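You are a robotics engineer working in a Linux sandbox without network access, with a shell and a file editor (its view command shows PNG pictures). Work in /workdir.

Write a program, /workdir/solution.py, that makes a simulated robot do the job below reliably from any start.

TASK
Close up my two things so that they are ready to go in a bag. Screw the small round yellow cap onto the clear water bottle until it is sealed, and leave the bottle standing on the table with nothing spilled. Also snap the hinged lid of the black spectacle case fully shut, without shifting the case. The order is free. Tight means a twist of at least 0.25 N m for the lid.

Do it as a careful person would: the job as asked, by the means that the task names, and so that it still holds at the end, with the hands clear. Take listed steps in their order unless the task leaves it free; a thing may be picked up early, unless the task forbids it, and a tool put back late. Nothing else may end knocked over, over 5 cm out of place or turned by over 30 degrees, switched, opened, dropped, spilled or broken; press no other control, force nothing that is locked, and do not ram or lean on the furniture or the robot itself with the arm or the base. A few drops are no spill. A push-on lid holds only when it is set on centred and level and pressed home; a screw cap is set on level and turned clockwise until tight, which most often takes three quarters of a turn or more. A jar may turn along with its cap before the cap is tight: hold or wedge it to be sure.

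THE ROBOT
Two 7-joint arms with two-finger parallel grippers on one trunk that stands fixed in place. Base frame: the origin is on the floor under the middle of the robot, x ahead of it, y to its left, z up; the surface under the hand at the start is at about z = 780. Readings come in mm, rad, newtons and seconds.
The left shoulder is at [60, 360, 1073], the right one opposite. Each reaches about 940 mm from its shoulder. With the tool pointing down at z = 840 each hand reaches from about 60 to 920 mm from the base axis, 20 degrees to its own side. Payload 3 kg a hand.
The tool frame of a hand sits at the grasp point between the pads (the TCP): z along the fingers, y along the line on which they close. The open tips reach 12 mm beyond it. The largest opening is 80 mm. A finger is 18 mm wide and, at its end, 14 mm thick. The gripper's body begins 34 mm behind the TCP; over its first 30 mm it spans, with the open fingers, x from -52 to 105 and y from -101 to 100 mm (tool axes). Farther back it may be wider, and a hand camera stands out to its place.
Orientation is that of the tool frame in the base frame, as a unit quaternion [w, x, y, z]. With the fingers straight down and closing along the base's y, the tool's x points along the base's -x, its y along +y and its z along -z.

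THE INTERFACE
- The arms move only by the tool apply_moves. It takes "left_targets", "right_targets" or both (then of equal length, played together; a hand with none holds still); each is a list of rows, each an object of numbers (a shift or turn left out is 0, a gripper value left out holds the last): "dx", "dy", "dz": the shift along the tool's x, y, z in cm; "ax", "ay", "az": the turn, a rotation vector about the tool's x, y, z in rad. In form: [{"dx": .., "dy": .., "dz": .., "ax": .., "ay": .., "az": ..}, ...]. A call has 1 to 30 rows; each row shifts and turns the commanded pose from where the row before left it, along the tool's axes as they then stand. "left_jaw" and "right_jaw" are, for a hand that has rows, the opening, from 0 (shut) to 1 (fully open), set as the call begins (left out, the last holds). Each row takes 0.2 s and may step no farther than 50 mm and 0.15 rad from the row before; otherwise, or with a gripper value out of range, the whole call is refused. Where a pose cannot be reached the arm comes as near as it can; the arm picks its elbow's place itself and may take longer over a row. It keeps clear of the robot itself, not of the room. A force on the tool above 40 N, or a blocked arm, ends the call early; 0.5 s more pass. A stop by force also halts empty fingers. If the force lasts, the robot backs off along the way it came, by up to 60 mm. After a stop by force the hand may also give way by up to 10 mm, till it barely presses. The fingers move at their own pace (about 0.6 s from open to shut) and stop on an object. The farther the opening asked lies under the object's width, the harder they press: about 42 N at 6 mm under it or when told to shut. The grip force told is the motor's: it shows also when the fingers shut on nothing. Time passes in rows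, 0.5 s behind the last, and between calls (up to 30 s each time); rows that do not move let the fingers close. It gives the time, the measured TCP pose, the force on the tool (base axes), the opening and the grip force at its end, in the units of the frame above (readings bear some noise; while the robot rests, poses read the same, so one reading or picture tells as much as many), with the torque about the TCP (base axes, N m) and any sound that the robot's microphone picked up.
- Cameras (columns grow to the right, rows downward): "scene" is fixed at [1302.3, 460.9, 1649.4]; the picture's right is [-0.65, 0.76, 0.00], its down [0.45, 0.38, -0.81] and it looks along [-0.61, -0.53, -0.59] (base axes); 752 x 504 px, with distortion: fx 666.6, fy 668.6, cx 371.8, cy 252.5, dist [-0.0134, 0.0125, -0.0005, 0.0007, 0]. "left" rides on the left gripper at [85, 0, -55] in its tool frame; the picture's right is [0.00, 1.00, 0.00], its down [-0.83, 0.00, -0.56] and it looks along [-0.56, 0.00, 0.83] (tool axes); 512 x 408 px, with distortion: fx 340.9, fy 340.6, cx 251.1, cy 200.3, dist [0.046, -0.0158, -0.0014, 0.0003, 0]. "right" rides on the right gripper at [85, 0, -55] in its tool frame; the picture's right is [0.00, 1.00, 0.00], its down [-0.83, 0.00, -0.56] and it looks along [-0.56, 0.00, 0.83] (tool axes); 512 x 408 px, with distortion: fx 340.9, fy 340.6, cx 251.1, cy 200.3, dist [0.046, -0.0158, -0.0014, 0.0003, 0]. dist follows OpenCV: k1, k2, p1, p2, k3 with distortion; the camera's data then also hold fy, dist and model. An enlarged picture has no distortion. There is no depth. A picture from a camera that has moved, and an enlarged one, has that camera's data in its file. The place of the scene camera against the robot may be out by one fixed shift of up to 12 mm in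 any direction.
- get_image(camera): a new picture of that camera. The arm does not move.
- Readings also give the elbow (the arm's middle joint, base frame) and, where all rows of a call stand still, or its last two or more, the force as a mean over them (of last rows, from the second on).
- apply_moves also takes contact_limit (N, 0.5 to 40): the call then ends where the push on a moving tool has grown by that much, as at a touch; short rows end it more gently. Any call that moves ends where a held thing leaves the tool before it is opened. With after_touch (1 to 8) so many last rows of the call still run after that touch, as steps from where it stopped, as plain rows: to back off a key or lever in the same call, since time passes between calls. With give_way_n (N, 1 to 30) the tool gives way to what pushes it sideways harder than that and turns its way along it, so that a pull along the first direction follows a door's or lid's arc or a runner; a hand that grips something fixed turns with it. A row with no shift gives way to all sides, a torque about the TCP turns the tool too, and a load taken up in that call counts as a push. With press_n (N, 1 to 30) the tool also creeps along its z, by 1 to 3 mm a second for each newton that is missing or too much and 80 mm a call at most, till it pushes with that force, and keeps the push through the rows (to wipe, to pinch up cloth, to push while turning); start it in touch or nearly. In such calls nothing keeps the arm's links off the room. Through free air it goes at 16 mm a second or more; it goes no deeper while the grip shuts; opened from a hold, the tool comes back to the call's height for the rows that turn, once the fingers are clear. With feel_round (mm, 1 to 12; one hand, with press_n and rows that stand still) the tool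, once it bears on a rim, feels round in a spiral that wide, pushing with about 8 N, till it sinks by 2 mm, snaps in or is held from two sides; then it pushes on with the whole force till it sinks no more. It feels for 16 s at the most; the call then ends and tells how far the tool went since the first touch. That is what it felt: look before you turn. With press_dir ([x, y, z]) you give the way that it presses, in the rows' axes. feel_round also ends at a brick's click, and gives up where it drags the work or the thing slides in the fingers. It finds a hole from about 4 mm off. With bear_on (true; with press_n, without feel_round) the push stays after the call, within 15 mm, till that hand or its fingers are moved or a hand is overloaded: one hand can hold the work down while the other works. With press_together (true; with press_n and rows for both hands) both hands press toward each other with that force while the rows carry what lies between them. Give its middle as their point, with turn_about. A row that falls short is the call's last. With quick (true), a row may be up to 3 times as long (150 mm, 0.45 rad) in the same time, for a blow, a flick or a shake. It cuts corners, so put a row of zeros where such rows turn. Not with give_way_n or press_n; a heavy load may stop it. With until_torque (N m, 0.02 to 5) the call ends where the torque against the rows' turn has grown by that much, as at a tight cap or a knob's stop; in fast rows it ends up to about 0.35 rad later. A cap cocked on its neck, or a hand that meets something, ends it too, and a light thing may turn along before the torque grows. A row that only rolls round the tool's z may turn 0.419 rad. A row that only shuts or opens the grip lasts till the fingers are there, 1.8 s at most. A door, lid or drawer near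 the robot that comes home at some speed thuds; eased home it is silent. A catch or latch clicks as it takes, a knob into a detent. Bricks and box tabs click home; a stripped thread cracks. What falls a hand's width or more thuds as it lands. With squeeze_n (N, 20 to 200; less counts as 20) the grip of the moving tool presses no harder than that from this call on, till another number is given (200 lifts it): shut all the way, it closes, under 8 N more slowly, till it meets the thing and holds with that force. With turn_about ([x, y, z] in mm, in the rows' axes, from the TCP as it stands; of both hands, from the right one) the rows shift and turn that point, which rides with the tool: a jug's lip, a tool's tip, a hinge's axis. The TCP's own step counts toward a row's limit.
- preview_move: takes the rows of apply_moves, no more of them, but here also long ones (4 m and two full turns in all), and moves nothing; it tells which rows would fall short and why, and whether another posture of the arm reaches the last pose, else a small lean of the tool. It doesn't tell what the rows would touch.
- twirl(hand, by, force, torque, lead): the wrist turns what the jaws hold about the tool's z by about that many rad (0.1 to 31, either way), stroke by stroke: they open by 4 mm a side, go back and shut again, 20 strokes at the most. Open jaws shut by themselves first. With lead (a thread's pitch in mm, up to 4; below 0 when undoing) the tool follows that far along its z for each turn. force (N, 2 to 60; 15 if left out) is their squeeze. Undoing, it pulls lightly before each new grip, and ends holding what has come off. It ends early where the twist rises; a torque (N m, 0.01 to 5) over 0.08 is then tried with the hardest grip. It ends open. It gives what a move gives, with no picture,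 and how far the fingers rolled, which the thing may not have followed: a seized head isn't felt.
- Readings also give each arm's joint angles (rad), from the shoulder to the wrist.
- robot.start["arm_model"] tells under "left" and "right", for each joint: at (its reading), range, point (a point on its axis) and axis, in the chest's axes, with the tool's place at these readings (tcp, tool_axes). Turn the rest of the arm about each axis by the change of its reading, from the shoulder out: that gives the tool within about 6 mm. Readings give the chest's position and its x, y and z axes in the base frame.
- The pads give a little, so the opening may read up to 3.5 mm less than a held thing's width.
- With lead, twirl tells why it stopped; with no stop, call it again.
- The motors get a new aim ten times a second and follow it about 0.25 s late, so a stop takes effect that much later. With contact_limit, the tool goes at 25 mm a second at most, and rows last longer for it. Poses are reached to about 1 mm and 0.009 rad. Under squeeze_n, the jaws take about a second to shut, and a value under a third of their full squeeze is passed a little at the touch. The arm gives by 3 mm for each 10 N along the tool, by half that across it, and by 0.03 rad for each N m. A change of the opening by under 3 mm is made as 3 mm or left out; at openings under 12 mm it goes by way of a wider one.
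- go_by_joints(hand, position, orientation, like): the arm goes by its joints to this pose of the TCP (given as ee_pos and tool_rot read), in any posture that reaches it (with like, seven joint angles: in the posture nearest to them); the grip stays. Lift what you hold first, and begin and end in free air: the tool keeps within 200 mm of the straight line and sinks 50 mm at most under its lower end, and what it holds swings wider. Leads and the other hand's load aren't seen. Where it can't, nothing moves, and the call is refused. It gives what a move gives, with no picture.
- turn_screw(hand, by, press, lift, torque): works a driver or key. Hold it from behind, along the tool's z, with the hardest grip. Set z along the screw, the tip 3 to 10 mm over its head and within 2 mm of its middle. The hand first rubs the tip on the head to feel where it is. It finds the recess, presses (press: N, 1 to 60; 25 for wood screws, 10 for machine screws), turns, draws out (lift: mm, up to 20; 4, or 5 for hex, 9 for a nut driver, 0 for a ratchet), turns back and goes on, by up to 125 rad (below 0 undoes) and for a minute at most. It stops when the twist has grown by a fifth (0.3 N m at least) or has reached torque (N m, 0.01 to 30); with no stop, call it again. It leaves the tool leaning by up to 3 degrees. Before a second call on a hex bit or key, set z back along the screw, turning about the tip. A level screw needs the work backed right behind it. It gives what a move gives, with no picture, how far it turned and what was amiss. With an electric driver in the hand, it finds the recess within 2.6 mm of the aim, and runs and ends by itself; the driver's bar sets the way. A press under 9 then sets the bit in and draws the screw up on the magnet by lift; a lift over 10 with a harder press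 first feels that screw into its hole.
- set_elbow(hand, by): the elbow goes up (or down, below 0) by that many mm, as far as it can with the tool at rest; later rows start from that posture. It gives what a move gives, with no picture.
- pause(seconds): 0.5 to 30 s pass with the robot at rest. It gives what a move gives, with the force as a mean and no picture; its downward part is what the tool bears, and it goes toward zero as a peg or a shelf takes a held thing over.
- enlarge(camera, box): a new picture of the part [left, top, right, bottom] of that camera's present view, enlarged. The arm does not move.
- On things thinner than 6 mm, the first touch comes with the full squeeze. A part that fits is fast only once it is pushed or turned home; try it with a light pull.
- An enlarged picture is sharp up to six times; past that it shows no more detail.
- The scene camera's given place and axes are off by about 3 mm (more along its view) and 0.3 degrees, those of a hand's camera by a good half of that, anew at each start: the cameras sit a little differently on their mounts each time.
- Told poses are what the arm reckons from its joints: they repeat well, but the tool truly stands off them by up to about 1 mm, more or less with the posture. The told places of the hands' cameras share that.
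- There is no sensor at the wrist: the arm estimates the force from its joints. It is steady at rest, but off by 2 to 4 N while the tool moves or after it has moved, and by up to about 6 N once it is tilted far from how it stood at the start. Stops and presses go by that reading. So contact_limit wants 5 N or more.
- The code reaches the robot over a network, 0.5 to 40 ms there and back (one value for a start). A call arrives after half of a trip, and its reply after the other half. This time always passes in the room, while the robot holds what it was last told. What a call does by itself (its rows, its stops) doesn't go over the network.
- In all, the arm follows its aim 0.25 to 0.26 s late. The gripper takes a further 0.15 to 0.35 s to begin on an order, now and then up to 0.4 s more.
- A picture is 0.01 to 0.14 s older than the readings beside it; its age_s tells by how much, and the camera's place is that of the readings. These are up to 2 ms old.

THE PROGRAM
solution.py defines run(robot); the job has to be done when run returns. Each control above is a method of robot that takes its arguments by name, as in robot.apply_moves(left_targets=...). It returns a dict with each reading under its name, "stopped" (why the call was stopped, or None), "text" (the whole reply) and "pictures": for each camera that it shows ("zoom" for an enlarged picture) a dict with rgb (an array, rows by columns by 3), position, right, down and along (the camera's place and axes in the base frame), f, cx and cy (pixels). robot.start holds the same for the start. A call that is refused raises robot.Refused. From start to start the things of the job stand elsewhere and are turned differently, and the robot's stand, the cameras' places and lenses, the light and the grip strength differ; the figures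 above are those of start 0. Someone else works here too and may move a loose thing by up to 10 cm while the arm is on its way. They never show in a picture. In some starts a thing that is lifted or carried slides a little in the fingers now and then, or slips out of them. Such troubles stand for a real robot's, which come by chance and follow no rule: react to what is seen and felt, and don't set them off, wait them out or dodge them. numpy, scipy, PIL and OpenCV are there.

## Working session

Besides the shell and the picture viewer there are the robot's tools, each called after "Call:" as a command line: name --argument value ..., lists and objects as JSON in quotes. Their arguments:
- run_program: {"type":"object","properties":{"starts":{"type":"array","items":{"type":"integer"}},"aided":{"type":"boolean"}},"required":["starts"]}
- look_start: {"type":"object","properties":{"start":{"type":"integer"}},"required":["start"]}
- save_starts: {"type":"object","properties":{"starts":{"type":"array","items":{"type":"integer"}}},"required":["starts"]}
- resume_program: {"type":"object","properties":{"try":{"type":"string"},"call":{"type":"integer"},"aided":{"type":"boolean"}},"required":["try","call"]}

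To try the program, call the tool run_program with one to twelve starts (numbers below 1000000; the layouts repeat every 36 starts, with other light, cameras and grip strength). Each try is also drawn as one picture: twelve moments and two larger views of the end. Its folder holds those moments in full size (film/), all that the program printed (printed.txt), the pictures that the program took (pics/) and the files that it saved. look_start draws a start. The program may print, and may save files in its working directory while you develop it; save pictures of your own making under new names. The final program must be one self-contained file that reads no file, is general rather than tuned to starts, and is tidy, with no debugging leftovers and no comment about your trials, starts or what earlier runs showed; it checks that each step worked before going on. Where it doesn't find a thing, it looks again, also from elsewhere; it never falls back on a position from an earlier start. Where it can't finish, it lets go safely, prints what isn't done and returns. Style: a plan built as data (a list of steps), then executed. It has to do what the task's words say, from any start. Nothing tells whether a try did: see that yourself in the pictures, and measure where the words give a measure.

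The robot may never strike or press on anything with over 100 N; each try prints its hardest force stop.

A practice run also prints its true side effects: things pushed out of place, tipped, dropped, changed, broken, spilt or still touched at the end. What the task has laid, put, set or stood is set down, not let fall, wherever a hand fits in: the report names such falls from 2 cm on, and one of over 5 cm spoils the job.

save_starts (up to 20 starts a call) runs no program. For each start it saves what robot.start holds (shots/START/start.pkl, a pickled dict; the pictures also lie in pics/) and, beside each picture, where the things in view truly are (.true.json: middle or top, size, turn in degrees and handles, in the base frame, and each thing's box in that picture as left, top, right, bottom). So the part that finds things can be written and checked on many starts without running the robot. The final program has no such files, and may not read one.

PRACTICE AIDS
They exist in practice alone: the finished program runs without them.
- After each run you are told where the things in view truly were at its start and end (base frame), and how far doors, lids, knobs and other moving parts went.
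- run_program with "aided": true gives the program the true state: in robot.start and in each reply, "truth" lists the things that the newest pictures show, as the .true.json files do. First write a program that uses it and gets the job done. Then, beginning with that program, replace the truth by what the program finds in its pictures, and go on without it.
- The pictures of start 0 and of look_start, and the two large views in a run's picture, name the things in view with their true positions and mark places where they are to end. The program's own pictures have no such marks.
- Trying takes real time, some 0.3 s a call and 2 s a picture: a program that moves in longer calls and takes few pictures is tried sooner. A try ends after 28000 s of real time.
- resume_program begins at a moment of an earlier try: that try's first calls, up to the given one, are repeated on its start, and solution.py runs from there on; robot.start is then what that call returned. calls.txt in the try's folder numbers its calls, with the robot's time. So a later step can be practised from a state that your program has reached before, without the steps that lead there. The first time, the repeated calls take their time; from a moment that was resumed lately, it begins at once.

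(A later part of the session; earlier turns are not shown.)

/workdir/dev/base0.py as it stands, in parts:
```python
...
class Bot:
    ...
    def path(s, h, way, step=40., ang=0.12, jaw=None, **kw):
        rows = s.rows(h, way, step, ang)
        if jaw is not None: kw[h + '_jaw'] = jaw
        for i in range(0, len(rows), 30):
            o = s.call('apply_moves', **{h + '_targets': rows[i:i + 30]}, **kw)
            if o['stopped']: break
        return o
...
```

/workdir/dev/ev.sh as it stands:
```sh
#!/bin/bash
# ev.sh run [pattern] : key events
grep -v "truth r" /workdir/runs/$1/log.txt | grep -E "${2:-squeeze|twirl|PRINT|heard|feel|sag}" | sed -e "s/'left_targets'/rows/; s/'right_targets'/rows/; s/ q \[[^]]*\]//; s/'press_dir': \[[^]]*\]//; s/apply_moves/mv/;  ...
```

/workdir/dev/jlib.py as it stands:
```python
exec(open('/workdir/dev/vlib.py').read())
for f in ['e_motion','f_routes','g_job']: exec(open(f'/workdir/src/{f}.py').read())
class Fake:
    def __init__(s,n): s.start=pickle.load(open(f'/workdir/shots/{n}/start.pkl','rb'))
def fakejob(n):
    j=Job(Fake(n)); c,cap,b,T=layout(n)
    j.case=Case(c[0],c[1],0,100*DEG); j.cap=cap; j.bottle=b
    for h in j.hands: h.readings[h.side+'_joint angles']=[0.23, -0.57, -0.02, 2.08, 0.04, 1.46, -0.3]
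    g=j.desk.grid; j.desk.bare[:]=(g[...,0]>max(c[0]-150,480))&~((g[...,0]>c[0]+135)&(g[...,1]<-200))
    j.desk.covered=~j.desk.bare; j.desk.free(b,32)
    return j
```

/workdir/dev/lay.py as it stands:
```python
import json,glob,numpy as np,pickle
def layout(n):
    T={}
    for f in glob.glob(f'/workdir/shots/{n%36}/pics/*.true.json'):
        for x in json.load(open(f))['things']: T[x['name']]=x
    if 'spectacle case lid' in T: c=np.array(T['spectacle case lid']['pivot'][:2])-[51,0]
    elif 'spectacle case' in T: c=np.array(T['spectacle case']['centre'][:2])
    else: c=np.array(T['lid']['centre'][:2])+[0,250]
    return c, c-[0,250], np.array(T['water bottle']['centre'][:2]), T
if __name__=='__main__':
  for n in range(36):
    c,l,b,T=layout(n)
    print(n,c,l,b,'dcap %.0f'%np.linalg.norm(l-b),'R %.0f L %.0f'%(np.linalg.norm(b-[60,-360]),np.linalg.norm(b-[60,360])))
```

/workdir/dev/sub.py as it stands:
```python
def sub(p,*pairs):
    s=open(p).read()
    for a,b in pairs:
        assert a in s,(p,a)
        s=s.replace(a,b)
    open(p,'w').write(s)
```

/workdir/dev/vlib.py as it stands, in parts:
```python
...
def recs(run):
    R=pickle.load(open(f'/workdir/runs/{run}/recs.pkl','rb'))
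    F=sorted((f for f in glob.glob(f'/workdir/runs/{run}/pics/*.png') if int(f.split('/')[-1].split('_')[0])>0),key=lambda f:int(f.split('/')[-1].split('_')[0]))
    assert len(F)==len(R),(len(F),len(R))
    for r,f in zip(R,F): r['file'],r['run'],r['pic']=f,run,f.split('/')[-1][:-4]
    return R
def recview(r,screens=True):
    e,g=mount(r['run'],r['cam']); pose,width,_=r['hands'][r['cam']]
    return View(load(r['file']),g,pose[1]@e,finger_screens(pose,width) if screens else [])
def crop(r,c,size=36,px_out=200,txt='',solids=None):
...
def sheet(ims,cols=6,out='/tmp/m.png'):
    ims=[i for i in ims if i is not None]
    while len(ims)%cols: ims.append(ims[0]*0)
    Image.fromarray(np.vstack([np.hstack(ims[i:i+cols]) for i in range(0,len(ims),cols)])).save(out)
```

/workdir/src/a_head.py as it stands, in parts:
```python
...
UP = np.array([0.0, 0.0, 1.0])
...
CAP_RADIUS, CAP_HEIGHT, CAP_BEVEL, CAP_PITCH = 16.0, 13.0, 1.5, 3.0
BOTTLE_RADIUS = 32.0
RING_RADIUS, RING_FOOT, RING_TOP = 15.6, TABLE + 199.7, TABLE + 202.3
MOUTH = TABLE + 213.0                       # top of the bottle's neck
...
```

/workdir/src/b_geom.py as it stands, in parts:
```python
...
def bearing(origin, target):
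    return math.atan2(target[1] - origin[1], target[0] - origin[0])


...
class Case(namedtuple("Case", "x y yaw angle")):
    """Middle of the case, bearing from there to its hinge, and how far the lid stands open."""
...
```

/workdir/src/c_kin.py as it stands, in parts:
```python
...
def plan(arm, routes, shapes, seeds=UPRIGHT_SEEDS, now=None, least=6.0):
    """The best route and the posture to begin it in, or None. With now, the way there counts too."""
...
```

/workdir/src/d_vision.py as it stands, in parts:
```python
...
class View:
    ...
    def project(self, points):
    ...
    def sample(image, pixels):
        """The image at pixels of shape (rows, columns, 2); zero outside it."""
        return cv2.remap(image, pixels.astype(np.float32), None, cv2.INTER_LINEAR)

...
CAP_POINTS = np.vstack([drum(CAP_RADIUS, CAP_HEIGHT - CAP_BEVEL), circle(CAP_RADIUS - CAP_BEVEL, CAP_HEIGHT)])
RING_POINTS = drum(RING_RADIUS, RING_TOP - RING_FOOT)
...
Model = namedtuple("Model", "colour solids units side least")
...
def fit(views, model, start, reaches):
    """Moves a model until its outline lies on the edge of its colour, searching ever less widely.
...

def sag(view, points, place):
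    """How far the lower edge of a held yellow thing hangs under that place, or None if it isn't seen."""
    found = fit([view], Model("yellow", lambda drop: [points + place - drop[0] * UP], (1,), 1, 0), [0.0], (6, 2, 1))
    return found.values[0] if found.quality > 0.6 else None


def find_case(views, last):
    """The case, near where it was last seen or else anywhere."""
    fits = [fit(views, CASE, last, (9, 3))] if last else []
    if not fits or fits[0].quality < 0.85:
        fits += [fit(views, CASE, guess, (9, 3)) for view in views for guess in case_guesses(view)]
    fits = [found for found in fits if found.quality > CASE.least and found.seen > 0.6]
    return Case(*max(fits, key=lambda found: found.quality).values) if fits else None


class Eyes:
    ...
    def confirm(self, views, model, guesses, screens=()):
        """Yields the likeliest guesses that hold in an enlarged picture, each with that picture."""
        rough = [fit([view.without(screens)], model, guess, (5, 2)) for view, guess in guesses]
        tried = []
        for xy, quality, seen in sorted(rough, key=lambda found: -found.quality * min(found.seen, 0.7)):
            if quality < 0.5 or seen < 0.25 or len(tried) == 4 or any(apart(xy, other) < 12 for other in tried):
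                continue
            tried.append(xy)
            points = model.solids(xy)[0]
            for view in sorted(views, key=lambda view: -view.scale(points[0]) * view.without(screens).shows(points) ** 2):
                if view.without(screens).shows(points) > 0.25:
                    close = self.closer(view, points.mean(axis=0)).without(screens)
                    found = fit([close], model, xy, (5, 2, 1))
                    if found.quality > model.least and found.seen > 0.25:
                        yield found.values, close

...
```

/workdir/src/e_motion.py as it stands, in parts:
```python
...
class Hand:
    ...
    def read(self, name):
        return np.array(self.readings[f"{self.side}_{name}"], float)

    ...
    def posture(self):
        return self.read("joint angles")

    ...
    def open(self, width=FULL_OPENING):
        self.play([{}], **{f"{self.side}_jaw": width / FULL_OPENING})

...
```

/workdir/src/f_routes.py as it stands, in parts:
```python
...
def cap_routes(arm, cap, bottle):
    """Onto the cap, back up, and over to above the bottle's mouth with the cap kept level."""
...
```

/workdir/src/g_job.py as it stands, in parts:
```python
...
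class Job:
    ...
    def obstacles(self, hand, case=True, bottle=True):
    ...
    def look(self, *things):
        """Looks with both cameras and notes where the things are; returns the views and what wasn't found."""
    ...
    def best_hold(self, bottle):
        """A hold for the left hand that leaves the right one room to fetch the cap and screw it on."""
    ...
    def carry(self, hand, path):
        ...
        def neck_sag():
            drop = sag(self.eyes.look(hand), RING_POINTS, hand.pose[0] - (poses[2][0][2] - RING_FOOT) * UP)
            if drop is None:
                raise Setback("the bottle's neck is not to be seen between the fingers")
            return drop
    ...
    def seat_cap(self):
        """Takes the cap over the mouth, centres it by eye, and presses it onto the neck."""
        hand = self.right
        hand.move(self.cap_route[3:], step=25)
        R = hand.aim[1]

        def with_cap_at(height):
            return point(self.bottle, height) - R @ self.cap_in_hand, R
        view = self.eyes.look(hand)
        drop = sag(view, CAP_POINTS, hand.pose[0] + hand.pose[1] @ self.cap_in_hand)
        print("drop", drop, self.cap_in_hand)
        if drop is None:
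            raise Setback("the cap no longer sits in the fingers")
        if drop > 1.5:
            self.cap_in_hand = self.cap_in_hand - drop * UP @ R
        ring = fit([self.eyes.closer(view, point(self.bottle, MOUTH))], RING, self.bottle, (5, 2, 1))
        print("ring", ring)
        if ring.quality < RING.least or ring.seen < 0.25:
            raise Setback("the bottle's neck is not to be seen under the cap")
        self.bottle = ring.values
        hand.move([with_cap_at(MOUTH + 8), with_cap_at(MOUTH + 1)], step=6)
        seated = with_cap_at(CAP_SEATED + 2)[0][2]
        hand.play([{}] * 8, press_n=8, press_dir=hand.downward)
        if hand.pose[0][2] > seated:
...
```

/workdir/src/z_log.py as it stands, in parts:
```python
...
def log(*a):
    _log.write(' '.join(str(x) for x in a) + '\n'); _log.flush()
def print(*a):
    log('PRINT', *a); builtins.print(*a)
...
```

```bash
cd /workdir; dev/ev.sh 028_start8 "STEP|PRINT|sag|LOOK" 200 | head -120; echo; dev/ev.sh 028_start6 "twirl|truth l|PRINT|STEP (screw|let|hold)" 260 | tail -40 | head -30
```

```text
STEP find the things
 LOOK ('bottle', 'case', 'cap') missing [] case [738.8 259.8 -0.3 101.5] bottle [938.7 118.5] capz None cap [739.6 10.9]
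STEP make room to work
 LOOK ('bottle', 'case', 'cap') missing [] case [741.3 256.9 -1.1 101.9] bottle [939.1 115.2] capz None cap [741.1 8.8]
 LOOK ('bottle', 'case', 'cap') missing [] case [741.3 256.9 -1.2 101.3] bottle [939. 115.5] capz None cap [741.2 9. ]
 sag -4.3 sag -4.7 sag -4.4 sag -4.1 sag -4.0 sag -4.5 sag -4.4 sag -4.2 sag -4.3 sag -4.3 sag -4.2
 LOOK ('bottle',) missing [] case [741.3 256.9 -1.2 101.3] bottle [ 764.2 -116. ] capz None cap [741.2 9. ]
STEP bring the lid forward
 LOOK ('case', 'bottle', 'case') missing [] case [739.3 257.7 -0.4 100.7] bottle [ 765.5 -117.9] capz None cap [741.2 9. ]
 LOOK ('case',) missing [] case [737.3 259.9 -1. 54.9] bottle [ 765.5 -117.9] capz None cap [741.2 9. ]
STEP snap the lid shut
 LOOK ('case', 'bottle', 'case') missing [] case [737.3 259. -1. 55.7] bottle [ 765.5 -117.6] capz None cap [741.2 9. ]
 LOOK ('case',) missing [] case [739.8 261.3 -0.4 -2.2] bottle [ 765.5 -117.6] capz None cap [741.2 9. ]
STEP hold the bottle
PRINT Could not hold the bottle: the hands have no room at the bottle.
STEP find the things
 LOOK ('bottle', 'case', 'cap') missing [] case [740. 260.9 -0.6 -2.3] bottle [ 765.5 -117.7] capz None cap [739.8 10.5]
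STEP make room to work
STEP hold the bottle
 LOOK ('bottle', 'case', 'cap') missing ['case', 'cap'] case [740. 260.9 -0.6 -2.3] bottle [ 766. -114.8] capz None cap [739.8 10.5]
STEP take the cap
PRINT Could not take the cap: the right hand has no way to the cap.
STEP find the things
 LOOK ('bottle', 'case', 'cap') missing [] case [739.9 261.3 -0.4 -2.3] bottle [ 765. -116.3] capz None cap [739.7 10.9]
STEP make room to work
STEP hold the bottle
 LOOK ('bottle', 'case', 'cap') missing ['case', 'cap'] case [739.9 261.3 -0.4 -2.3] bottle [ 765.8 -113.6] capz None cap [739.7 10.9]
STEP take the cap
PRINT Could not take the cap: the right hand has no way to the cap.
STEP find the things
 LOOK ('bottle', 'case', 'cap') missing [] case [739.2 261.5 -0.5 -2.2] bottle [ 763. -108.5] capz None cap [739.2 11. ]
STEP make room to work
STEP hold the bottle
 LOOK ('bottle', 'case', 'cap') missing ['cap'] case [743.7 263.9 0.3 -5.7] bottle [ 765. -112.6] capz None cap [739.2 11. ]
STEP take the cap
 LOOK ('cap', 'case') missing ['case'] case [743.7 263.9 0.3 -5.7] bottle [ 765. -112.6] capz None cap [740.5 8.3]
STEP set the cap on the neck
 sag 1.5
PRINT drop 1.4874999999999998 [ 0.2 0.4 13.5]
PRINT ring Sighting(values=array([ 767.3, -111. ]), quality=np.float64(0.7453448113501324), seen=np.float64(0.9999999999963138))
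PRINT Could not set the cap on the neck: the bottle's neck is not to be seen under the cap.
STEP find the things
 LOOK ('bottle', 'case', 'cap') missing [] case [739.7 261.3 -0.6 -2.3] bottle [ 763.7 -113.9] capz None cap [741. 9.9]
STEP make room to work
 LOOK ('bottle', 'case', 'cap') missing [] case [739.5 260.1 0.1 -4. ] bottle [ 763.1 -112.3] capz None cap [741.4 8. ]
 sag 1.9 sag 1.7 sag 1.6
 LOOK ('bottle',) missing [] case [739.5 260.1 0.1 -4. ] bottle [ 728.8 -119.8] capz None cap [741.4 8. ]
STEP hold the bottle
 LOOK ('bottle', 'case', 'cap') missing ['case', 'cap'] case [739.5 260.1 0.1 -4. ] bottle [ 729.8 -118.7] capz None cap [741.4 8. ]
STEP take the cap
PRINT Could not take the cap: the right hand has no way to the cap.
STEP find the things
 LOOK ('bottle', 'case', 'cap') missing [] case [739.4 261.5 -0.7 -2.2] bottle [ 728.6 -119.4] capz None cap [740.9 9.9]
STEP make room to work
STEP hold the bottle
 LOOK ('bottle', 'case', 'cap') missing ['case', 'cap'] case [739.4 261.5 -0.7 -2.2] bottle [ 729.4 -116.7] capz None cap [740.9 9.9]
STEP take the cap
PRINT Could not take the cap: the right hand has no way to the cap.
STEP find the things
 LOOK ('bottle', 'case', 'cap') missing [] case [739.8 261.4 -0.5 -2.3] bottle [ 728.1 -117.9] capz None cap [741. 9.8]
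STEP make room to work
STEP put the bottle back
 LOOK ('bottle', 'case', 'cap') missing [] case [739.5 261.2 -0.2 -2.2] bottle [ 728.1 -117.7] capz None cap [741.1 9.7]
 LOOK ('bottle', 'case', 'cap') missing [] case [741.8 260.6 -1.7 -1. ] bottle [ 727.1 -114.9] capz None cap [742.6 8. ]
 sag -4.0 sag None
PRINT Could not put the bottle back: the bottle's neck is not to be seen between the fingers.
STEP find the things
 LOOK ('bottle', 'case', 'cap') missing [] case [739.7 261.4 -0.9 -2.3] bottle [743.6 -97.2] capz None cap [741. 10.]
STEP make room to work
 LOOK ('bottle', 'case', 'cap') missing [] case [739.2 259.4 -0.4 -2.8] bottle [743.2 -95.7] capz None cap [741.1 7.9]
 sag 1.6 sag 1.7
 LOOK ('bottle',) missing [] case [739.2 259.4 -0.4 -2.8] bottle [ 745.1 -120.2] capz None cap [741.1 7.9]
STEP put the bottle back
 LOOK ('bottle', 'case', 'cap') missing [] case [739.3 261.1 -0.6 -2.2] bottle [ 745.5 -121.7] capz None cap [740.8 10. ]
 LOOK ('bottle', 'case', 'cap') missing ['case'] case [739.3 261.1 -0.6 -2.2] bottle [ 743.4 -118.4] capz None cap [743. 8.]
 sag -4.3 sag -4.5 sag -3.9 sag -4.2 sag -4.3 sag -4.4 sag 3.6
PRINT Could not put the bottle back: the bottle slid in the fingers.
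STEP find the things
 LOOK ('bottle', 'case', 'cap') missing [] case [739.6 261.4 -0.9 -2.2] bottle [871. 16.6] capz None cap [740.8 10.2]
STEP make room to work
 LOOK ('bottle', 'case', 'cap') missing [] case [742.4 261.6 -0. -2.3] bottle [871.6 13.5] capz None cap [743. 8.]
 sag 1.1 sag 0.8 sag 1.2 sag 1.0 sag 1.3 sag 0.8 sag 1.1 sag 1.0
 LOOK ('bottle',) missing [] case [742.4 261.6 -0. -2.3] bottle [ 728.9 -119.2] capz None cap [743. 8.]
STEP put the bottle back
 LOOK ('bottle', 'case', 'cap') missing [] case [739.2 261.5 -1. -2.3] bottle [ 728. -114.4] capz None cap [740.7 10.2]
 LOOK ('bottle', 'case', 'cap') missing [] case [742.2 260.3 -0.6 -1.4] bottle [ 727.7 -118. ] capz None cap [743. 7.9]
 sag -3.9 sag -3.6 sag 2.9
PRINT Could not put the bottle back: the bottle slid in the fingers.
STEP find the things
 LOOK ('bottle', 'case', 'cap') missing [] case [739.4 261.1 -0.8 -2.3] bottle [773.5 -75.1] capz None cap [740.9 9.9]
STEP make room to work
 LOOK ('bottle', 'case', 'cap') missing [] case [738.5 258.1 -0.5 -0.6] bottle [772.6 -73.6] capz None cap [741.2 7.8]
 sag 2.4 sag 2.2 sag 2.1
 LOOK ('bottle',) missing [] case [738.5 258.1 -0.5 -0.6] bottle [ 728.4 -119.4] capz None cap [741.2 7.8]
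STEP put the bottle back
 LOOK ('bottle', 'case', 'cap') missing [] case [739.7 260.9 -0.8 -2.3] bottle [ 728.9 -120.9] capz None cap [741. 9.8]
 LOOK ('bottle', 'case', 'cap') missing [] case [741.1 261.1 -1. 0.1] bottle [ 727.7 -117.5] capz None cap [742.8 7.7]
 sag -4.4 sag -4.1 sag -4.3 sag -4.1 sag -4.3 sag -4.0 sag -4.4 sag -4.3 sag -4.1 sag -0.7
PRINT Could not put the bottle back: the bottle slid in the fingers.
STEP find the things
 LOOK ('bottle', 'case', 'cap') missing [] case [739.9 261.1 -0.9 -2.3] bottle [911.3 67.5] capz None cap [741. 10.1]
STEP make room to work
 LOOK ('bottle', 'case', 'cap') missing [] case [742.3 260.9 0.5 -2.5] bottle [911.8 64.2] capz None cap [742.8 7.7]
 sag 1.4 sag 1.5 sag 1.7 sag 1.5 sag 1.6 sag 1.5 sag 1.4 sag 1.5 sag 1.5 sag 1.4
 LOOK ('bottle',) missing [] case [742.3 260.9 0.5 -2.5] bottle [ 728.4 -119.1] capz None cap [742.8 7.7]
STEP put the bottle back
 LOOK ('bottle', 'case', 'cap') missing ['bottle'] case [740. 261.3 -0.8 -2.1] bottle [ 728.4 -119.1] capz None cap [741.1 9.7]
 LOOK ('bottle',) missing [] case [740. 261.3 -0.8 -2.1] bottle [ 731.3 -120.3] capz None cap [741.1 9.7]
 LOOK ('bottle', 'case', 'cap') missing ['case'] case [740. 261.3 -0.8 -2.1] bottle [ 728.1 -117.7] capz None cap [742.9 8. ]
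 sag -3.5 sag -3.1 sag -3.7 sag -3.6 sag -3.6 sag -3.5 sag -3.5 sag -3.3 sag -3.8 sag -3.4 sag 1.0
PRINT Could not put the bottle back: the bottle slid in the fingers.
STEP find the things
 LOOK ('bottle', 'case', 'cap') missing [] case [739.7 261.1 -0.7 -2.2] bottle [939.1 118.1] capz None cap [741. 10.]
STEP make room to work
 LOOK ('bottle', 'case', 'cap') missing [] case [742.8 261.4 -0.1 -2.3] bottle [940.2 115.3] capz None cap [742.9 7.9]
 LOOK ('bottle', 'case', 'cap') missing [] case [742.5 261.1 0. -2.4] bottle [939.4 115.3] capz None cap [743. 7.9]
 sag -2.8 sag -2.9 sag -3.0 sag -3.0 sag -2.9 sag -2.4 sag -2.9 sag -2.8 sag -3.0 sag -2.8 sag -1.9 sag -1.9
 LOOK ('bottle',) missing [] case [742.5 261.1 0. -2.4] bottle [ 728.4 -119.4] capz None cap [743. 7.9]
STEP put the bottle back
 LOOK ('bottle', 'case', 'cap') missing [] case [739.4 261.2 -1. -2.3] bottle [ 730.7 -121. ] capz None cap [741. 10.2]

 truth l B [[856.0, -35.0, 886.0], 135.0, 0] L [[804.0, 200.0, 848.0], 100.0]
 truth l B [[856.0, -35.0, 886.0], 135.0, 0] cap [[729.0, -50.0, 786.0], -90.0, 0] case [[729.0, 200.0, 790.0], -90.0, 0] L [[804.0, 200.0, 848.0], 100.0]
 truth l B [[729.0, -179.0, 886.0], 130.0, 0] cap [[729.0, -50.0, 786.0], -90.0, 0] L [[804.0, 200.0, 848.0], 100.0]
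 truth l B [[729.0, -179.0, 886.0], 130.0, 0] cap [[729.0, -50.0, 786.0], -90.0, 0] case [[729.0, 200.0, 790.0], -90.0, 0] L [[804.0, 200.0, 848.0], 100.0]
 truth l B [[729.0, -179.0, 886.0], 130.0, 0] L [[763.0, 200.0, 852.0], 54.3]
 truth l B [[729.0, -179.0, 886.0], 130.0, 0] cap [[729.0, -50.0, 786.0], -90.0, 0] case [[729.0, 200.0, 790.0], -90.0, 0] L [[763.0, 200.0, 852.0], 54.3]
 truth l B [[729.0, -179.0, 886.0], 130.0, 0] L [[732.0, 199.0, 817.0], -0.0]
STEP hold the bottle
 truth l B [[729.0, -179.0, 886.0], 130.0, 0] cap [[729.0, -50.0, 786.0], -90.0, 0] L [[732.0, 199.0, 817.0], -0.0]
 truth l B [[729.0, -180.0, 887.0], 130.0, 0] cap [[729.0, -50.0, 786.0], -90.0, 0] case [[732.0, 199.0, 790.0], -90.0, 0] L [[732.0, 199.0, 817.0], -0.0]
PRINT drop -0.2406249999999999 [-0.5 -0.7 13.7]
PRINT ring Sighting(values=array([ 729.9, -179.9]), quality=np.float64(0.8146538419127356), seen=np.float64(0.9999999999962454))
 truth l B [[729.0, -180.0, 887.0], 127.0, 2] cap [[733.0, -181.0, 994.0], -109.0, 2] case [[732.0, 199.0, 790.0], -90.0, 0] L [[732.0, 199.0, 817.0], -0.0]
STEP screw the cap tight
 truth l B [[730.0, -180.0, 887.0], 127.0, 2] cap [[733.0, -181.0, 994.0], -109.0, 2] case [[732.0, 199.0, 790.0], -90.0, 0] L [[732.0, 199.0, 817.0], -0.0]
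 155.8 r twirl  tcp [ 731.8 -180.8 997. ] w 47.8 g 0.0 fingers rolled: 4.747 strokes: 4 stopped: the grip shut on nothing
 169.9 r twirl  tcp [ 731.7 -181. 997.1] w 48.1 g 0.0 fingers rolled: 0.035 strokes: 2 stopped: the twist at the wrist rose to the torque asked for
 truth l B [[729.0, -180.0, 887.0], 120.0, 0] cap [[729.0, -180.0, 990.0], -27.0, 0] case [[732.0, 199.0, 790.0], -90.0, 0] L [[732.0, 199.0, 817.0], -0.0]
STEP let go of the bottle
 truth l B [[728.0, -180.0, 886.0], 120.0, 0] cap [[728.0, -180.0, 990.0], -27.0, 0] L [[732.0, 199.0, 817.0], -0.0]
 truth l B [[728.0, -180.0, 886.0], 120.0, 0] cap [[728.0, -180.0, 990.0], -27.0, 0] L [[732.0, 199.0, 817.0], -0.0]
 truth l B [[860.0, -34.0, 886.0], 119.0, 0] cap [[860.0, -34.0, 990.0], -28.0, 0] case [[732.0, 199.0, 790.0], -90.0, 0] L [[732.0, 199.0, 817.0], -0.0]
 truth l B [[860.0, -34.0, 886.0], 119.0, 0] L [[732.0, 199.0, 817.0], -0.0]
PRINT The bottle is sealed and the case is shut.
```

```bash
cd /workdir; sed -i 's/RING_RADIUS, RING_FOOT, RING_TOP = 15.6, TABLE + 199.7/RING_RADIUS, RING_FOOT, RING_TOP = 15.5, TABLE + 198.1/' src/a_head.py; sed -i 's/found = fit(\[close\], model, xy, (5, 2, 1))/found = fit([close], model, xy, (5, 2, 1.5))/' src/d_vision.py; sed -i 's/RING, self.bottle, (5, 2, 1))/RING, self.bottle, (5, 2, 1.5))/' src/g_job.py
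cat > /tmp/t.py <<'E'
exec(open('/workdir/dev/vlib.py').read())
ims=[];errs=[]
for run in ('028_start8','028_start7','028_start6','028_start1'):
    R=recs(run); base=None
    for r in R:
        if r['name']!='get_image' or not r['hands']: continue
        pose,w,_=r['hands'][r['cam']]; b=r['truth'].get('water bottle')
        if not (20<w<37 and r['step'] in('make room to work','put the bottle back')): base=None; continue
        v=recview(r)
        if base is None: base=pose[0][2]
        place=pose[0]-(base-RING_FOOT)*UP
        f=fit([v], Model("yellow", lambda drop: [RING_POINTS + place - drop[0] * UP], (1,), 1, 0), [0.0], (6, 2, 1.5))
        true=(pose[0][2]-base)-(b['centre'][2]-886)
        errs.append((f.values[0]-true,f.quality,true,np.degrees(np.arccos(-pose[1][2,2])),pose[1][2,0]))
        if f.quality<0.75 or abs(f.values[0]-true)>4.5: ims.append(crop(r,place,40,260,'%.1f q%.2f t%.1f'%(f.values[0],f.quality,true),[RING_POINTS+place-f.values[0]*UP]))
E=np.array(errs); print(len(E),len(ims))
for t in np.unique(np.round(E[:,4],1)):
    m=np.round(E[:,4],1)==t; print(t,m.sum(),'err %.1f sd %.1f  q med %.2f min %.2f'%(np.median(E[m,0]),E[m,0].std(),np.median(E[m,1]),E[m,1].min()))
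sheet(ims[::max(1,len(ims)//15)][:15],5)
E
python /tmp/t.py
```

```text
248 102
-0.7 108 err -4.7 sd 4.6  q med 1.00 min 0.00
-0.6 22 err -1.1 sd 2.3  q med 1.00 min 0.00
-0.5 50 err 0.0 sd 0.8  q med 1.00 min 1.00
-0.3 27 err -0.5 sd 0.8  q med 1.00 min 1.00
-0.0 41 err -0.9 sd 1.7  q med 1.00 min 1.00
```

View /tmp/m.png

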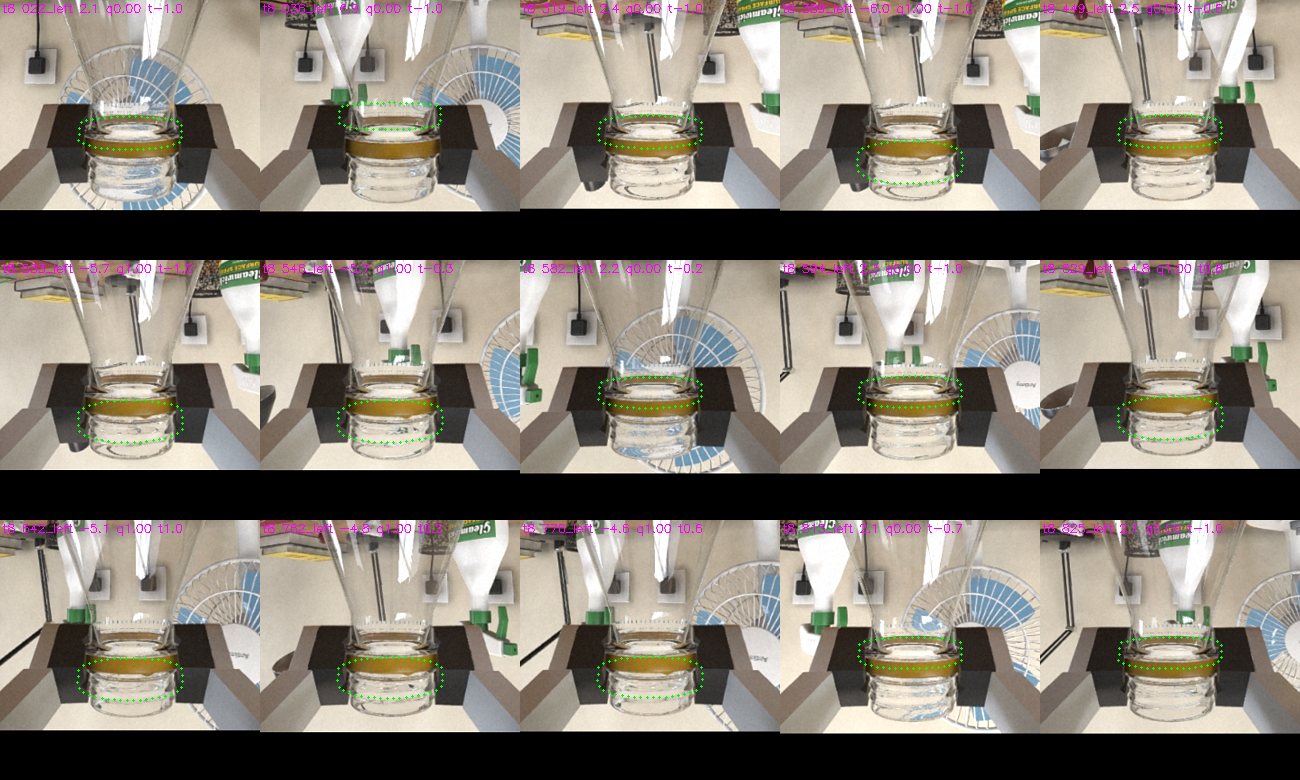

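```bash
cd /workdir; python - <<'E'
import sys; sys.path.insert(0,'dev')
from sub import sub
s=open('src/d_vision.py').read()
a=s.index('def sag('); b=s.index('def find_case(')
s=s[:a]+'''def sag(view, place):
    """How far the lower edge of a held cap or ring hangs under that place, or None if it isn't seen."""
    turns = bearing(place, view.position) + np.linspace(-0.6, 0.6, 9)
    face = place + CAP_RADIUS * np.column_stack([np.cos(turns), np.sin(turns), 0 * turns])
    drops = np.arange(-7, 20, 0.25)
    yellow = view.sample(view.maps["yellow"], view.project(face - drops[:, None, None] * UP)).mean(axis=1)
    falls = np.convolve(yellow, np.repeat([-0.125, 0.125], 8), "valid") * (1 - np.abs(drops[7:-8]) / 40)
    return drops[7 + np.argmax(falls)] if falls.max() > 0.15 else None


'''+s[b:]
open('src/d_vision.py','w').write(s)
E
cat > /tmp/t.py <<'E'
exec(open('/workdir/dev/vlib.py').read())
ims=[];errs=[]
for run in ('028_start8','028_start7','028_start6','028_start1'):
    R=recs(run); base=None
    for r in R:
        if r['name']!='get_image' or not r['hands']: continue
        pose,w,_=r['hands'][r['cam']]; b=r['truth'].get('water bottle')
        if not (20<w<37 and r['step'] in('make room to work','put the bottle back')): base=None; continue
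        v=recview(r)
        first=base is None
        if first: base=pose[0][2]
        place=pose[0]-(base-RING_FOOT)*UP
        d=sag(v,place); d=np.nan if d is None else d
        true=(pose[0][2]-base)-(b['centre'][2]-886)
        if first: d0=d-true
        errs.append((d-true,d-true-d0,true,np.degrees(np.arccos(-pose[1][2,2])),pose[1][2,0]))
        if not abs(d-true-d0)<1.6: ims.append(crop(r,place,40,260,'%.1f d0 %.1f t%.1f'%(d,d0,true),[RING_POINTS+place-np.nan_to_num(d)*UP]))
E=np.array(errs); print(len(E),len(ims))
for t in np.unique(np.round(E[:,4],1)):
    m=np.round(E[:,4],1)==t; print(t,m.sum(),'err %.1f sd %.1f  rel %.1f sd %.1f  nan %d maxtrue %.1f'%(np.nanmedian(E[m,0]),np.nanstd(E[m,0]),np.nanmedian(E[m,1]),np.nanstd(E[m,1]),np.isnan(E[m,0]).sum(),E[m,2].max()))
sheet(ims[::max(1,len(ims)//10)][:10],5)
E
python /tmp/t.py
```

```text
248 2
-0.7 108 err 0.1 sd 0.4  rel -0.4 sd 0.4  nan 0 maxtrue 9.8
-0.6 22 err -0.4 sd 0.4  rel -0.2 sd 0.3  nan 0 maxtrue 9.0
-0.5 50 err -0.3 sd 0.8  rel -0.4 sd 0.3  nan 0 maxtrue 5.7
-0.3 27 err -0.8 sd 0.8  rel -0.5 sd 0.3  nan 0 maxtrue 2.7
-0.0 41 err -1.8 sd 1.7  rel -0.1 sd 1.7  nan 0 maxtrue 8.3
```

View /tmp/m.png

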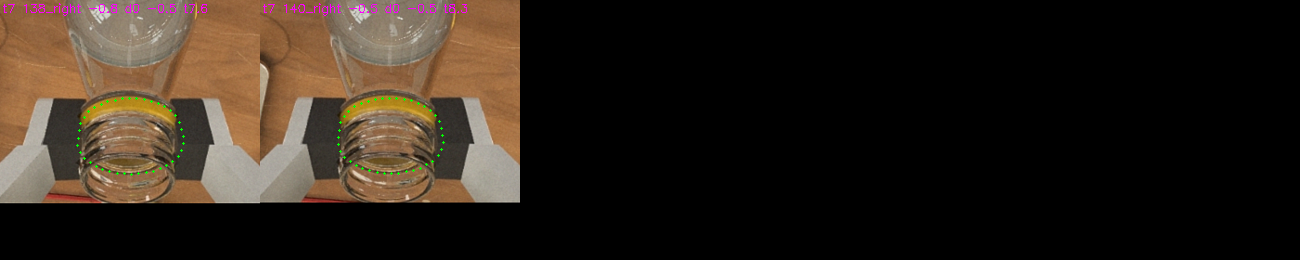

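```bash
cd /workdir; python - <<'E'
import sys; sys.path.insert(0,'dev')
from sub import sub
sub('src/g_job.py',("sag(self.eyes.look(hand), RING_POINTS, hand.pose[0]","sag(self.eyes.look(hand), hand.pose[0]"),("sag(view, CAP_POINTS, hand.pose[0]","sag(view, hand.pose[0]"))
E
cat > /tmp/t.py <<'E'
exec(open('/workdir/dev/jlib.py').read())
R=recs('028_start8'); j=fakejob(8); j.case=Case(740,261,0,0)
last=None
for r in R:
    if r['step']=='find the things' and last and last['step']=='hold the bottle' or (r['step']=='take the cap' and last['step']=='hold the bottle'):
        pass
    last=r
import re
L=open('/workdir/runs/028_start8/log.txt').read().split('\n')
q={}
for i,l in enumerate(L):
    m=re.match(r'\s+[\d.]+ ([lr]) .* q (\[[^\]]*\])',l)
    if m: q[m[1]]=np.array(eval(m[2]))
    m=re.search(r'bottle \[\s*([-\d.]+)\s+([-\d.]+)\s*\] capz \S+ cap \[\s*([-\d.]+)\s+([-\d.]+)\s*\]',l)
    if m: b=np.array([float(m[1]),float(m[2])]); c=np.array([float(m[3]),float(m[4])])
    if l.startswith('STEP take the cap'):
        j.bottle,j.cap=b,c
        j.left.readings['left_joint angles']=q['l']; j.right.readings['right_joint angles']=q['r']
        rt=cap_routes(j.right.arm,c,b); ob=j.obstacles(j.right)
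        h=j.best_hold(b)
        print(b,c,'left q',q['l'].round(2).tolist(),'planned',h and h.final_posture.round(2).tolist())
        for least,now in ((10,None),(6,None),(0,None),(6,q['r'])):
            p=plan(j.right.arm,rt,ob,now=now,least=least); print('   ',least,now is not None,p and (round(p.cost,2),p.route.poses[2][1][:,2].round(2).tolist(),p.posture.round(2).tolist()))
E
python /tmp/t.py
```

```text
[ 766.  -114.8] [739.8  10.5] left q [0.71, 1.18, 0.11, 1.08, -2.01, 1.2, -0.83] planned [0.73, 1.13, 0.11, 1.17, -2.01, 1.25, -0.79]
    10 False None
    6 False None
    0 False (np.float64(5.28), [0.0, 0.0, -1.0], [0.26, 0.98, 0.63, 0.66, -0.51, 1.6, -3.53])
    6 True None
[ 765.8 -113.6] [739.7  10.9] left q [0.71, 1.18, 0.1, 1.08, -2.01, 1.2, -0.83] planned [0.73, 1.13, 0.11, 1.18, -2.01, 1.25, -0.79]
    10 False None
    6 False None
    0 False (np.float64(5.63), [0.0, 0.0, -1.0], [0.26, 0.98, 0.63, 0.66, -0.51, 1.6, -3.53])
    6 True None
[ 765.  -112.6] [739.2  11. ] left q [0.79, 1.47, 0.06, 0.58, -1.74, 1.37, -1.08] planned [0.73, 1.12, 0.11, 1.19, -2.01, 1.25, -0.79]
    10 False (np.float64(3.92), [0.0, 0.0, -1.0], [0.26, 0.98, 0.63, 0.67, -0.51, 1.59, -3.53])
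    6 False (np.float64(3.92), [0.0, 0.0, -1.0], [0.26, 0.98, 0.63, 0.67, -0.51, 1.59, -3.53])
    0 False (np.float64(3.92), [0.0, 0.0, -1.0], [0.26, 0.98, 0.63, 0.67, -0.51, 1.59, -3.53])
    6 True (np.float64(4.53), [0.0, 0.0, -1.0], [0.26, 0.98, 0.63, 0.67, -0.51, 1.59, -3.53])
[ 729.8 -118.7] [741.4   8. ] left q [0.71, 0.98, 0.06, 1.42, -2.26, 1.08, -0.58] planned [0.77, 1.06, 0.12, 1.31, -1.99, 1.31, -0.74]
    10 False None
    6 False None
    0 False (np.float64(4.05), [0.0, 0.0, -1.0], [0.53, 0.91, -0.08, 0.68, 0.06, 1.55, -3.16])
    6 True None
[ 729.4 -116.7] [740.9   9.9] left q [0.71, 0.98, 0.06, 1.43, -2.27, 1.08, -0.57] planned [0.77, 1.05, 0.12, 1.32, -1.99, 1.31, -0.74]
    10 False None
    6 False None
    0 False (np.float64(3.98), [0.0, 0.0, -1.0], [0.53, 0.92, -0.08, 0.67, 0.06, 1.55, -3.16])
    6 True None
```

```bash
cd /workdir; python - <<'E'
import sys; sys.path.insert(0,'dev')
from lay import layout
import numpy as np
for n in range(36):
    c,cap,b,T=layout(n); print(n,np.round(c[:2]).astype(int),np.round(cap[:2]).astype(int),np.round(b[:2]).astype(int),end=' | ' if n%3<2 else '\n')
E
cat dev/t_room.py
```

```text
0 [690  44] [ 690 -206] [ 740 -298] | 1 [791 200] [791 -50] [865 -58] | 2 [690 283] [690  33] [905 -88]
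3 [556 100] [ 556 -150] [811 118] | 4 [740  34] [ 740 -216] [874  -7] | 5 [690 299] [690  49] [872 143]
6 [729 200] [729 -50] [856 -35] | 7 [790 261] [790  11] [790 130] | 8 [740 258] [740   8] [942 115]
9 [690 266] [690  16] [616  81] | 10 [740 102] [ 740 -148] [ 649 -143] | 11 [705 200] [705 -50] [708  29]
12 [740   7] [ 740 -243] [ 810 -200] | 13 [782 200] [782 -50] [905   9] | 14 [690 151] [690 -99] [848 118]
15 [690 100] [ 690 -150] [839 -18] | 16 [690 223] [690 -27] [621  82] | 17 [790 220] [790 -30] [943 171]
18 [740 187] [740 -63] [ 776 -205] | 19 [690  87] [ 690 -163] [885 117] | 20 [690 314] [690  64] [626  56]
21 [740 245] [740  -5] [ 705 -121] | 22 [690 247] [690  -3] [795  17] | 23 [740  19] [ 740 -231] [ 631 -152]
24 [690 352] [690 102] [749  25] | 25 [690 306] [690  56] [775 -43] | 26 [653 150] [ 653 -100] [811 105]
27 [706 200] [706 -50] [848 -52] | 28 [778 150] [ 778 -100] [702  -6] | 29 [540 135] [ 540 -115] [865 -19]
30 [599 200] [599 -50] [813 -21] | 31 [740 185] [740 -65] [ 841 -160] | 32 [690  31] [ 690 -219] [880 -14]
33 [690 224] [690 -26] [600   6] | 34 [740 251] [740   1] [632  37] | 35 [740 260] [740  10] [843 -95]
exec(open('/workdir/dev/jlib.py').read())
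for n in range(36):
    j=fakejob(n); t=time.time(); out=[]
    def carry(hand,path):
        p=plan(hand.arm,carry_routes(hand.arm,path,NECK_GRIP),j.case.shapes(),least=10)
        out.append('carry %s %s->%s tilt %.0f'%(hand.side,path[0],path[-1],math.acos(-p.route.poses[0][1][2,2])/DEG)); j.bottle=path[-1]
    j.carry=carry
    try:
        j.make_room(); h=j.best_hold(j.bottle); ch=j.case_hand(j.bottle)
        p=plan(ch.arm,swing_routes(j.case),bottle_shapes(j.bottle))
        c=plan(j.right.arm,cap_routes(j.right.arm,j.cap,j.bottle),bottle_shapes(j.bottle)+j.left.arm.shapes(h.final_posture))
        out.append('hold %.0f cost %.1f | case %s lead %.0f | captilt %.0f'%(bearing([0,0],h.route.poses[0][1][:,2])/DEG,h.cost,ch.side,math.acos(-p.route.poses[0][1][2,2])/DEG+1,math.acos(min(1,-c.route.poses[0][1][2,2]))/DEG))
    except Setback as e: out.append(str(e))
    print(n,*out,'%.1fs'%(time.time()-t),flush=True)
```

```bash
cd /workdir
ls runs/028_start7 runs/028_start7/film | head -40; cat runs/028_start7/printed.txt | head -30
python - <<'E'
import re,glob,sys
sys.path.insert(0,'/workdir/dev')
from lay import layout
import numpy as np
for d in sorted(glob.glob('/workdir/runs/0[12]*')):
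    try: L=open(d+'/log.txt').read().split('\n')
    except: continue
    n=int(d.split('start')[1]); c,cap,b,T=layout(n); last={'B':np.array(b[:2]),'cap':np.array(cap[:2]),'case':np.array(c[:2])}; step=''; out=[]
    for l in L:
        if l.startswith('STEP'): step=l[5:]
        if 'truth' in l:
            for k in last:
                m=re.search(r' %s \[\[([-\d.]+), ([-\d.]+)'%k,l)
                if m:
                    p=np.array([float(m[1]),float(m[2])])
                    if np.linalg.norm(p-last[k])>12 and not (k=='B' and step in('make room to work','put the bottle back')) and not (k=='cap' and step.startswith('set the')): out.append('%s %s->%s (%s)'%(k,last[k],p,step))
                    last[k]=p
    if out and int(d.split('/')[-1][:3])>=16: print(d[14:],out[:4])
E
```

```text
runs/028_start7:
calls.txt
film
film.png
log.txt
pics
printed.txt
recs.pkl
solution.py

runs/028_start7/film:
00_0s.png
01_26s.png
02_51s.png
03_76s.png
04_101s.png
05_131s.png
06_178s.png
07_221s.png
08_282s.png
09_351s.png
10_434s.png
11_533s.png
drop 2.4937499999999995 [-1.3  1.  16.6]
ring Sighting(values=array([ 753.9, -115.1]), quality=np.float64(0.6950884140085546), seen=np.float64(0.9999999999964744))
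Could not set the cap on the neck: the bottle's neck is not to be seen under the cap.
drop -0.175 [ 0.9  1.6 14.1]
ring Sighting(values=array([ 734. , -168.6]), quality=np.float64(0.742816801385744), seen=np.float64(0.9999999999962408))
Could not set the cap on the neck: the bottle's neck is not to be seen under the cap.
Could not set the cap on the neck: the right hand was stopped: stopped in row 5 (right hand): the held thing left the tool; the commanded pose is now the measured one.
Could not take the cap: the cap is not to be seen.
Could not take the cap: the cap is not to be seen.
Could not take the cap: the cap is not to be seen.
Could not put the bottle back: the bottle's neck is not to be seen between the fingers.
Could not check the result: the bottle is not sealed.
Could not check the result: the bottle is not sealed.
Could not put the bottle back: the bottle slid in the fingers.
Not done: the bottle is not sealed.
022_start1 ['cap [697.  41.]->[685.  26.] (put the bottle back)', 'cap [685.  26.]->[862. -57.] (put the bottle back)']
022_start3 ['cap [722. -15.]->[810. 121.] (put the bottle back)']
022_start4 ['cap [ 658. -114.]->[874.  -8.] (put the bottle back)', 'cap [874.  -8.]->[ 766. -131.] (make room to work)', 'cap [ 766. -131.]->[874.  -8.] (put the bottle back)', 'cap [874.  -8.]->[ 767. -132.] (make room to work)']
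023_start7 ['B [790. 130.]->[762. 102.] ()', 'B [762. 102.]->[741.  71.] ()', 'B [741.  71.]->[729.  38.] ()', 'B [729.  38.]->[724.   3.] ()']
024_start7 ['B [791. 130.]->[767. 100.] ()', 'B [767. 100.]->[747.  70.] ()', 'B [747.  70.]->[733.  35.] ()', 'B [733.  35.]->[730.  -1.] ()']
025_start1 ['B [865. -58.]->[696.  39.] ()']
026_start1 ['B [865. -58.]->[696.  39.] ()']
028_start1 ['cap [791. -50.]->[695.  47.] (hold the bottle)']
028_start6 ['cap [ 728. -180.]->[ 745. -157.] (put the bottle back)', 'cap [ 745. -157.]->[ 759. -132.] (put the bottle back)', 'cap [ 759. -132.]->[ 772. -107.] (put the bottle back)', 'cap [ 772. -107.]->[790. -85.] (put the bottle back)']
028_start7 ['B [ 752. -114.]->[ 733. -167.] (take the cap)', 'cap [ 753. -113.]->[749. -44.] (take the cap)', 'cap [ 736. -165.]->[749. -44.] (hold the bottle)']
028_start8 ['cap [ 765. -114.]->[742.   7.] (make room to work)']
```

```bash
cd /workdir; cat > /tmp/t.py <<'E'
exec(open('/workdir/dev/vlib.py').read())
last=None; ims=[]
for run in ('028_start7','028_start1'):
  for r in recs(run):
    c=r['truth'].get('lid')
    if c and c['tilt']>20 and (c['tilt'],c['yaw'])!=last: print(r['n'],c); last=(c['tilt'],c['yaw'])
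    if c and c['tilt']>20 and r['name']=='enlarge' and 'lid' in r['fresh']:
        v=recview(r); px=v.project(np.array(c['centre']))
        if np.linalg.norm(px-[256,204])<120:
            key=tuple(np.round((v.position-c['centre'])/30))+(c['tilt']>120,)
            if key not in [k for k,_ in ims]: ims.append((key,crop(r,c['centre'],30,300,'t%d'%c['tilt'])))
print(len(ims)); sheet([i for _,i in ims][:12],4)
E
python /tmp/t.py
```

```text
152 {'name': 'lid', 'centre': [749.0, -44.0, 787.0], 'size': [32.0, 32.0, 13.0], 'yaw': 7.0, 'tilt': 180, 'foot_top_z': [780.0, 793.0]}
154 {'name': 'lid', 'centre': [736.0, -165.0, 1015.0], 'size': [32.0, 32.0, 13.0], 'yaw': -1.0, 'tilt': 180, 'foot_top_z': [1008.0, 1021.0]}
164 {'name': 'lid', 'centre': [749.0, -44.0, 786.0], 'size': [32.0, 32.0, 13.0], 'yaw': 7.0, 'tilt': 180, 'foot_top_z': [780.0, 793.0]}
201 {'name': 'lid', 'centre': [752.0, -42.0, 796.0], 'size': [32.0, 32.0, 13.0], 'yaw': -54.0, 'tilt': 90, 'foot_top_z': [774.0, 818.0]}
97 {'name': 'lid', 'centre': [695.0, 47.0, 993.0], 'size': [32.0, 32.0, 13.0], 'yaw': -73.0, 'tilt': 43, 'foot_top_z': [976.0, 1011.0]}
11
```

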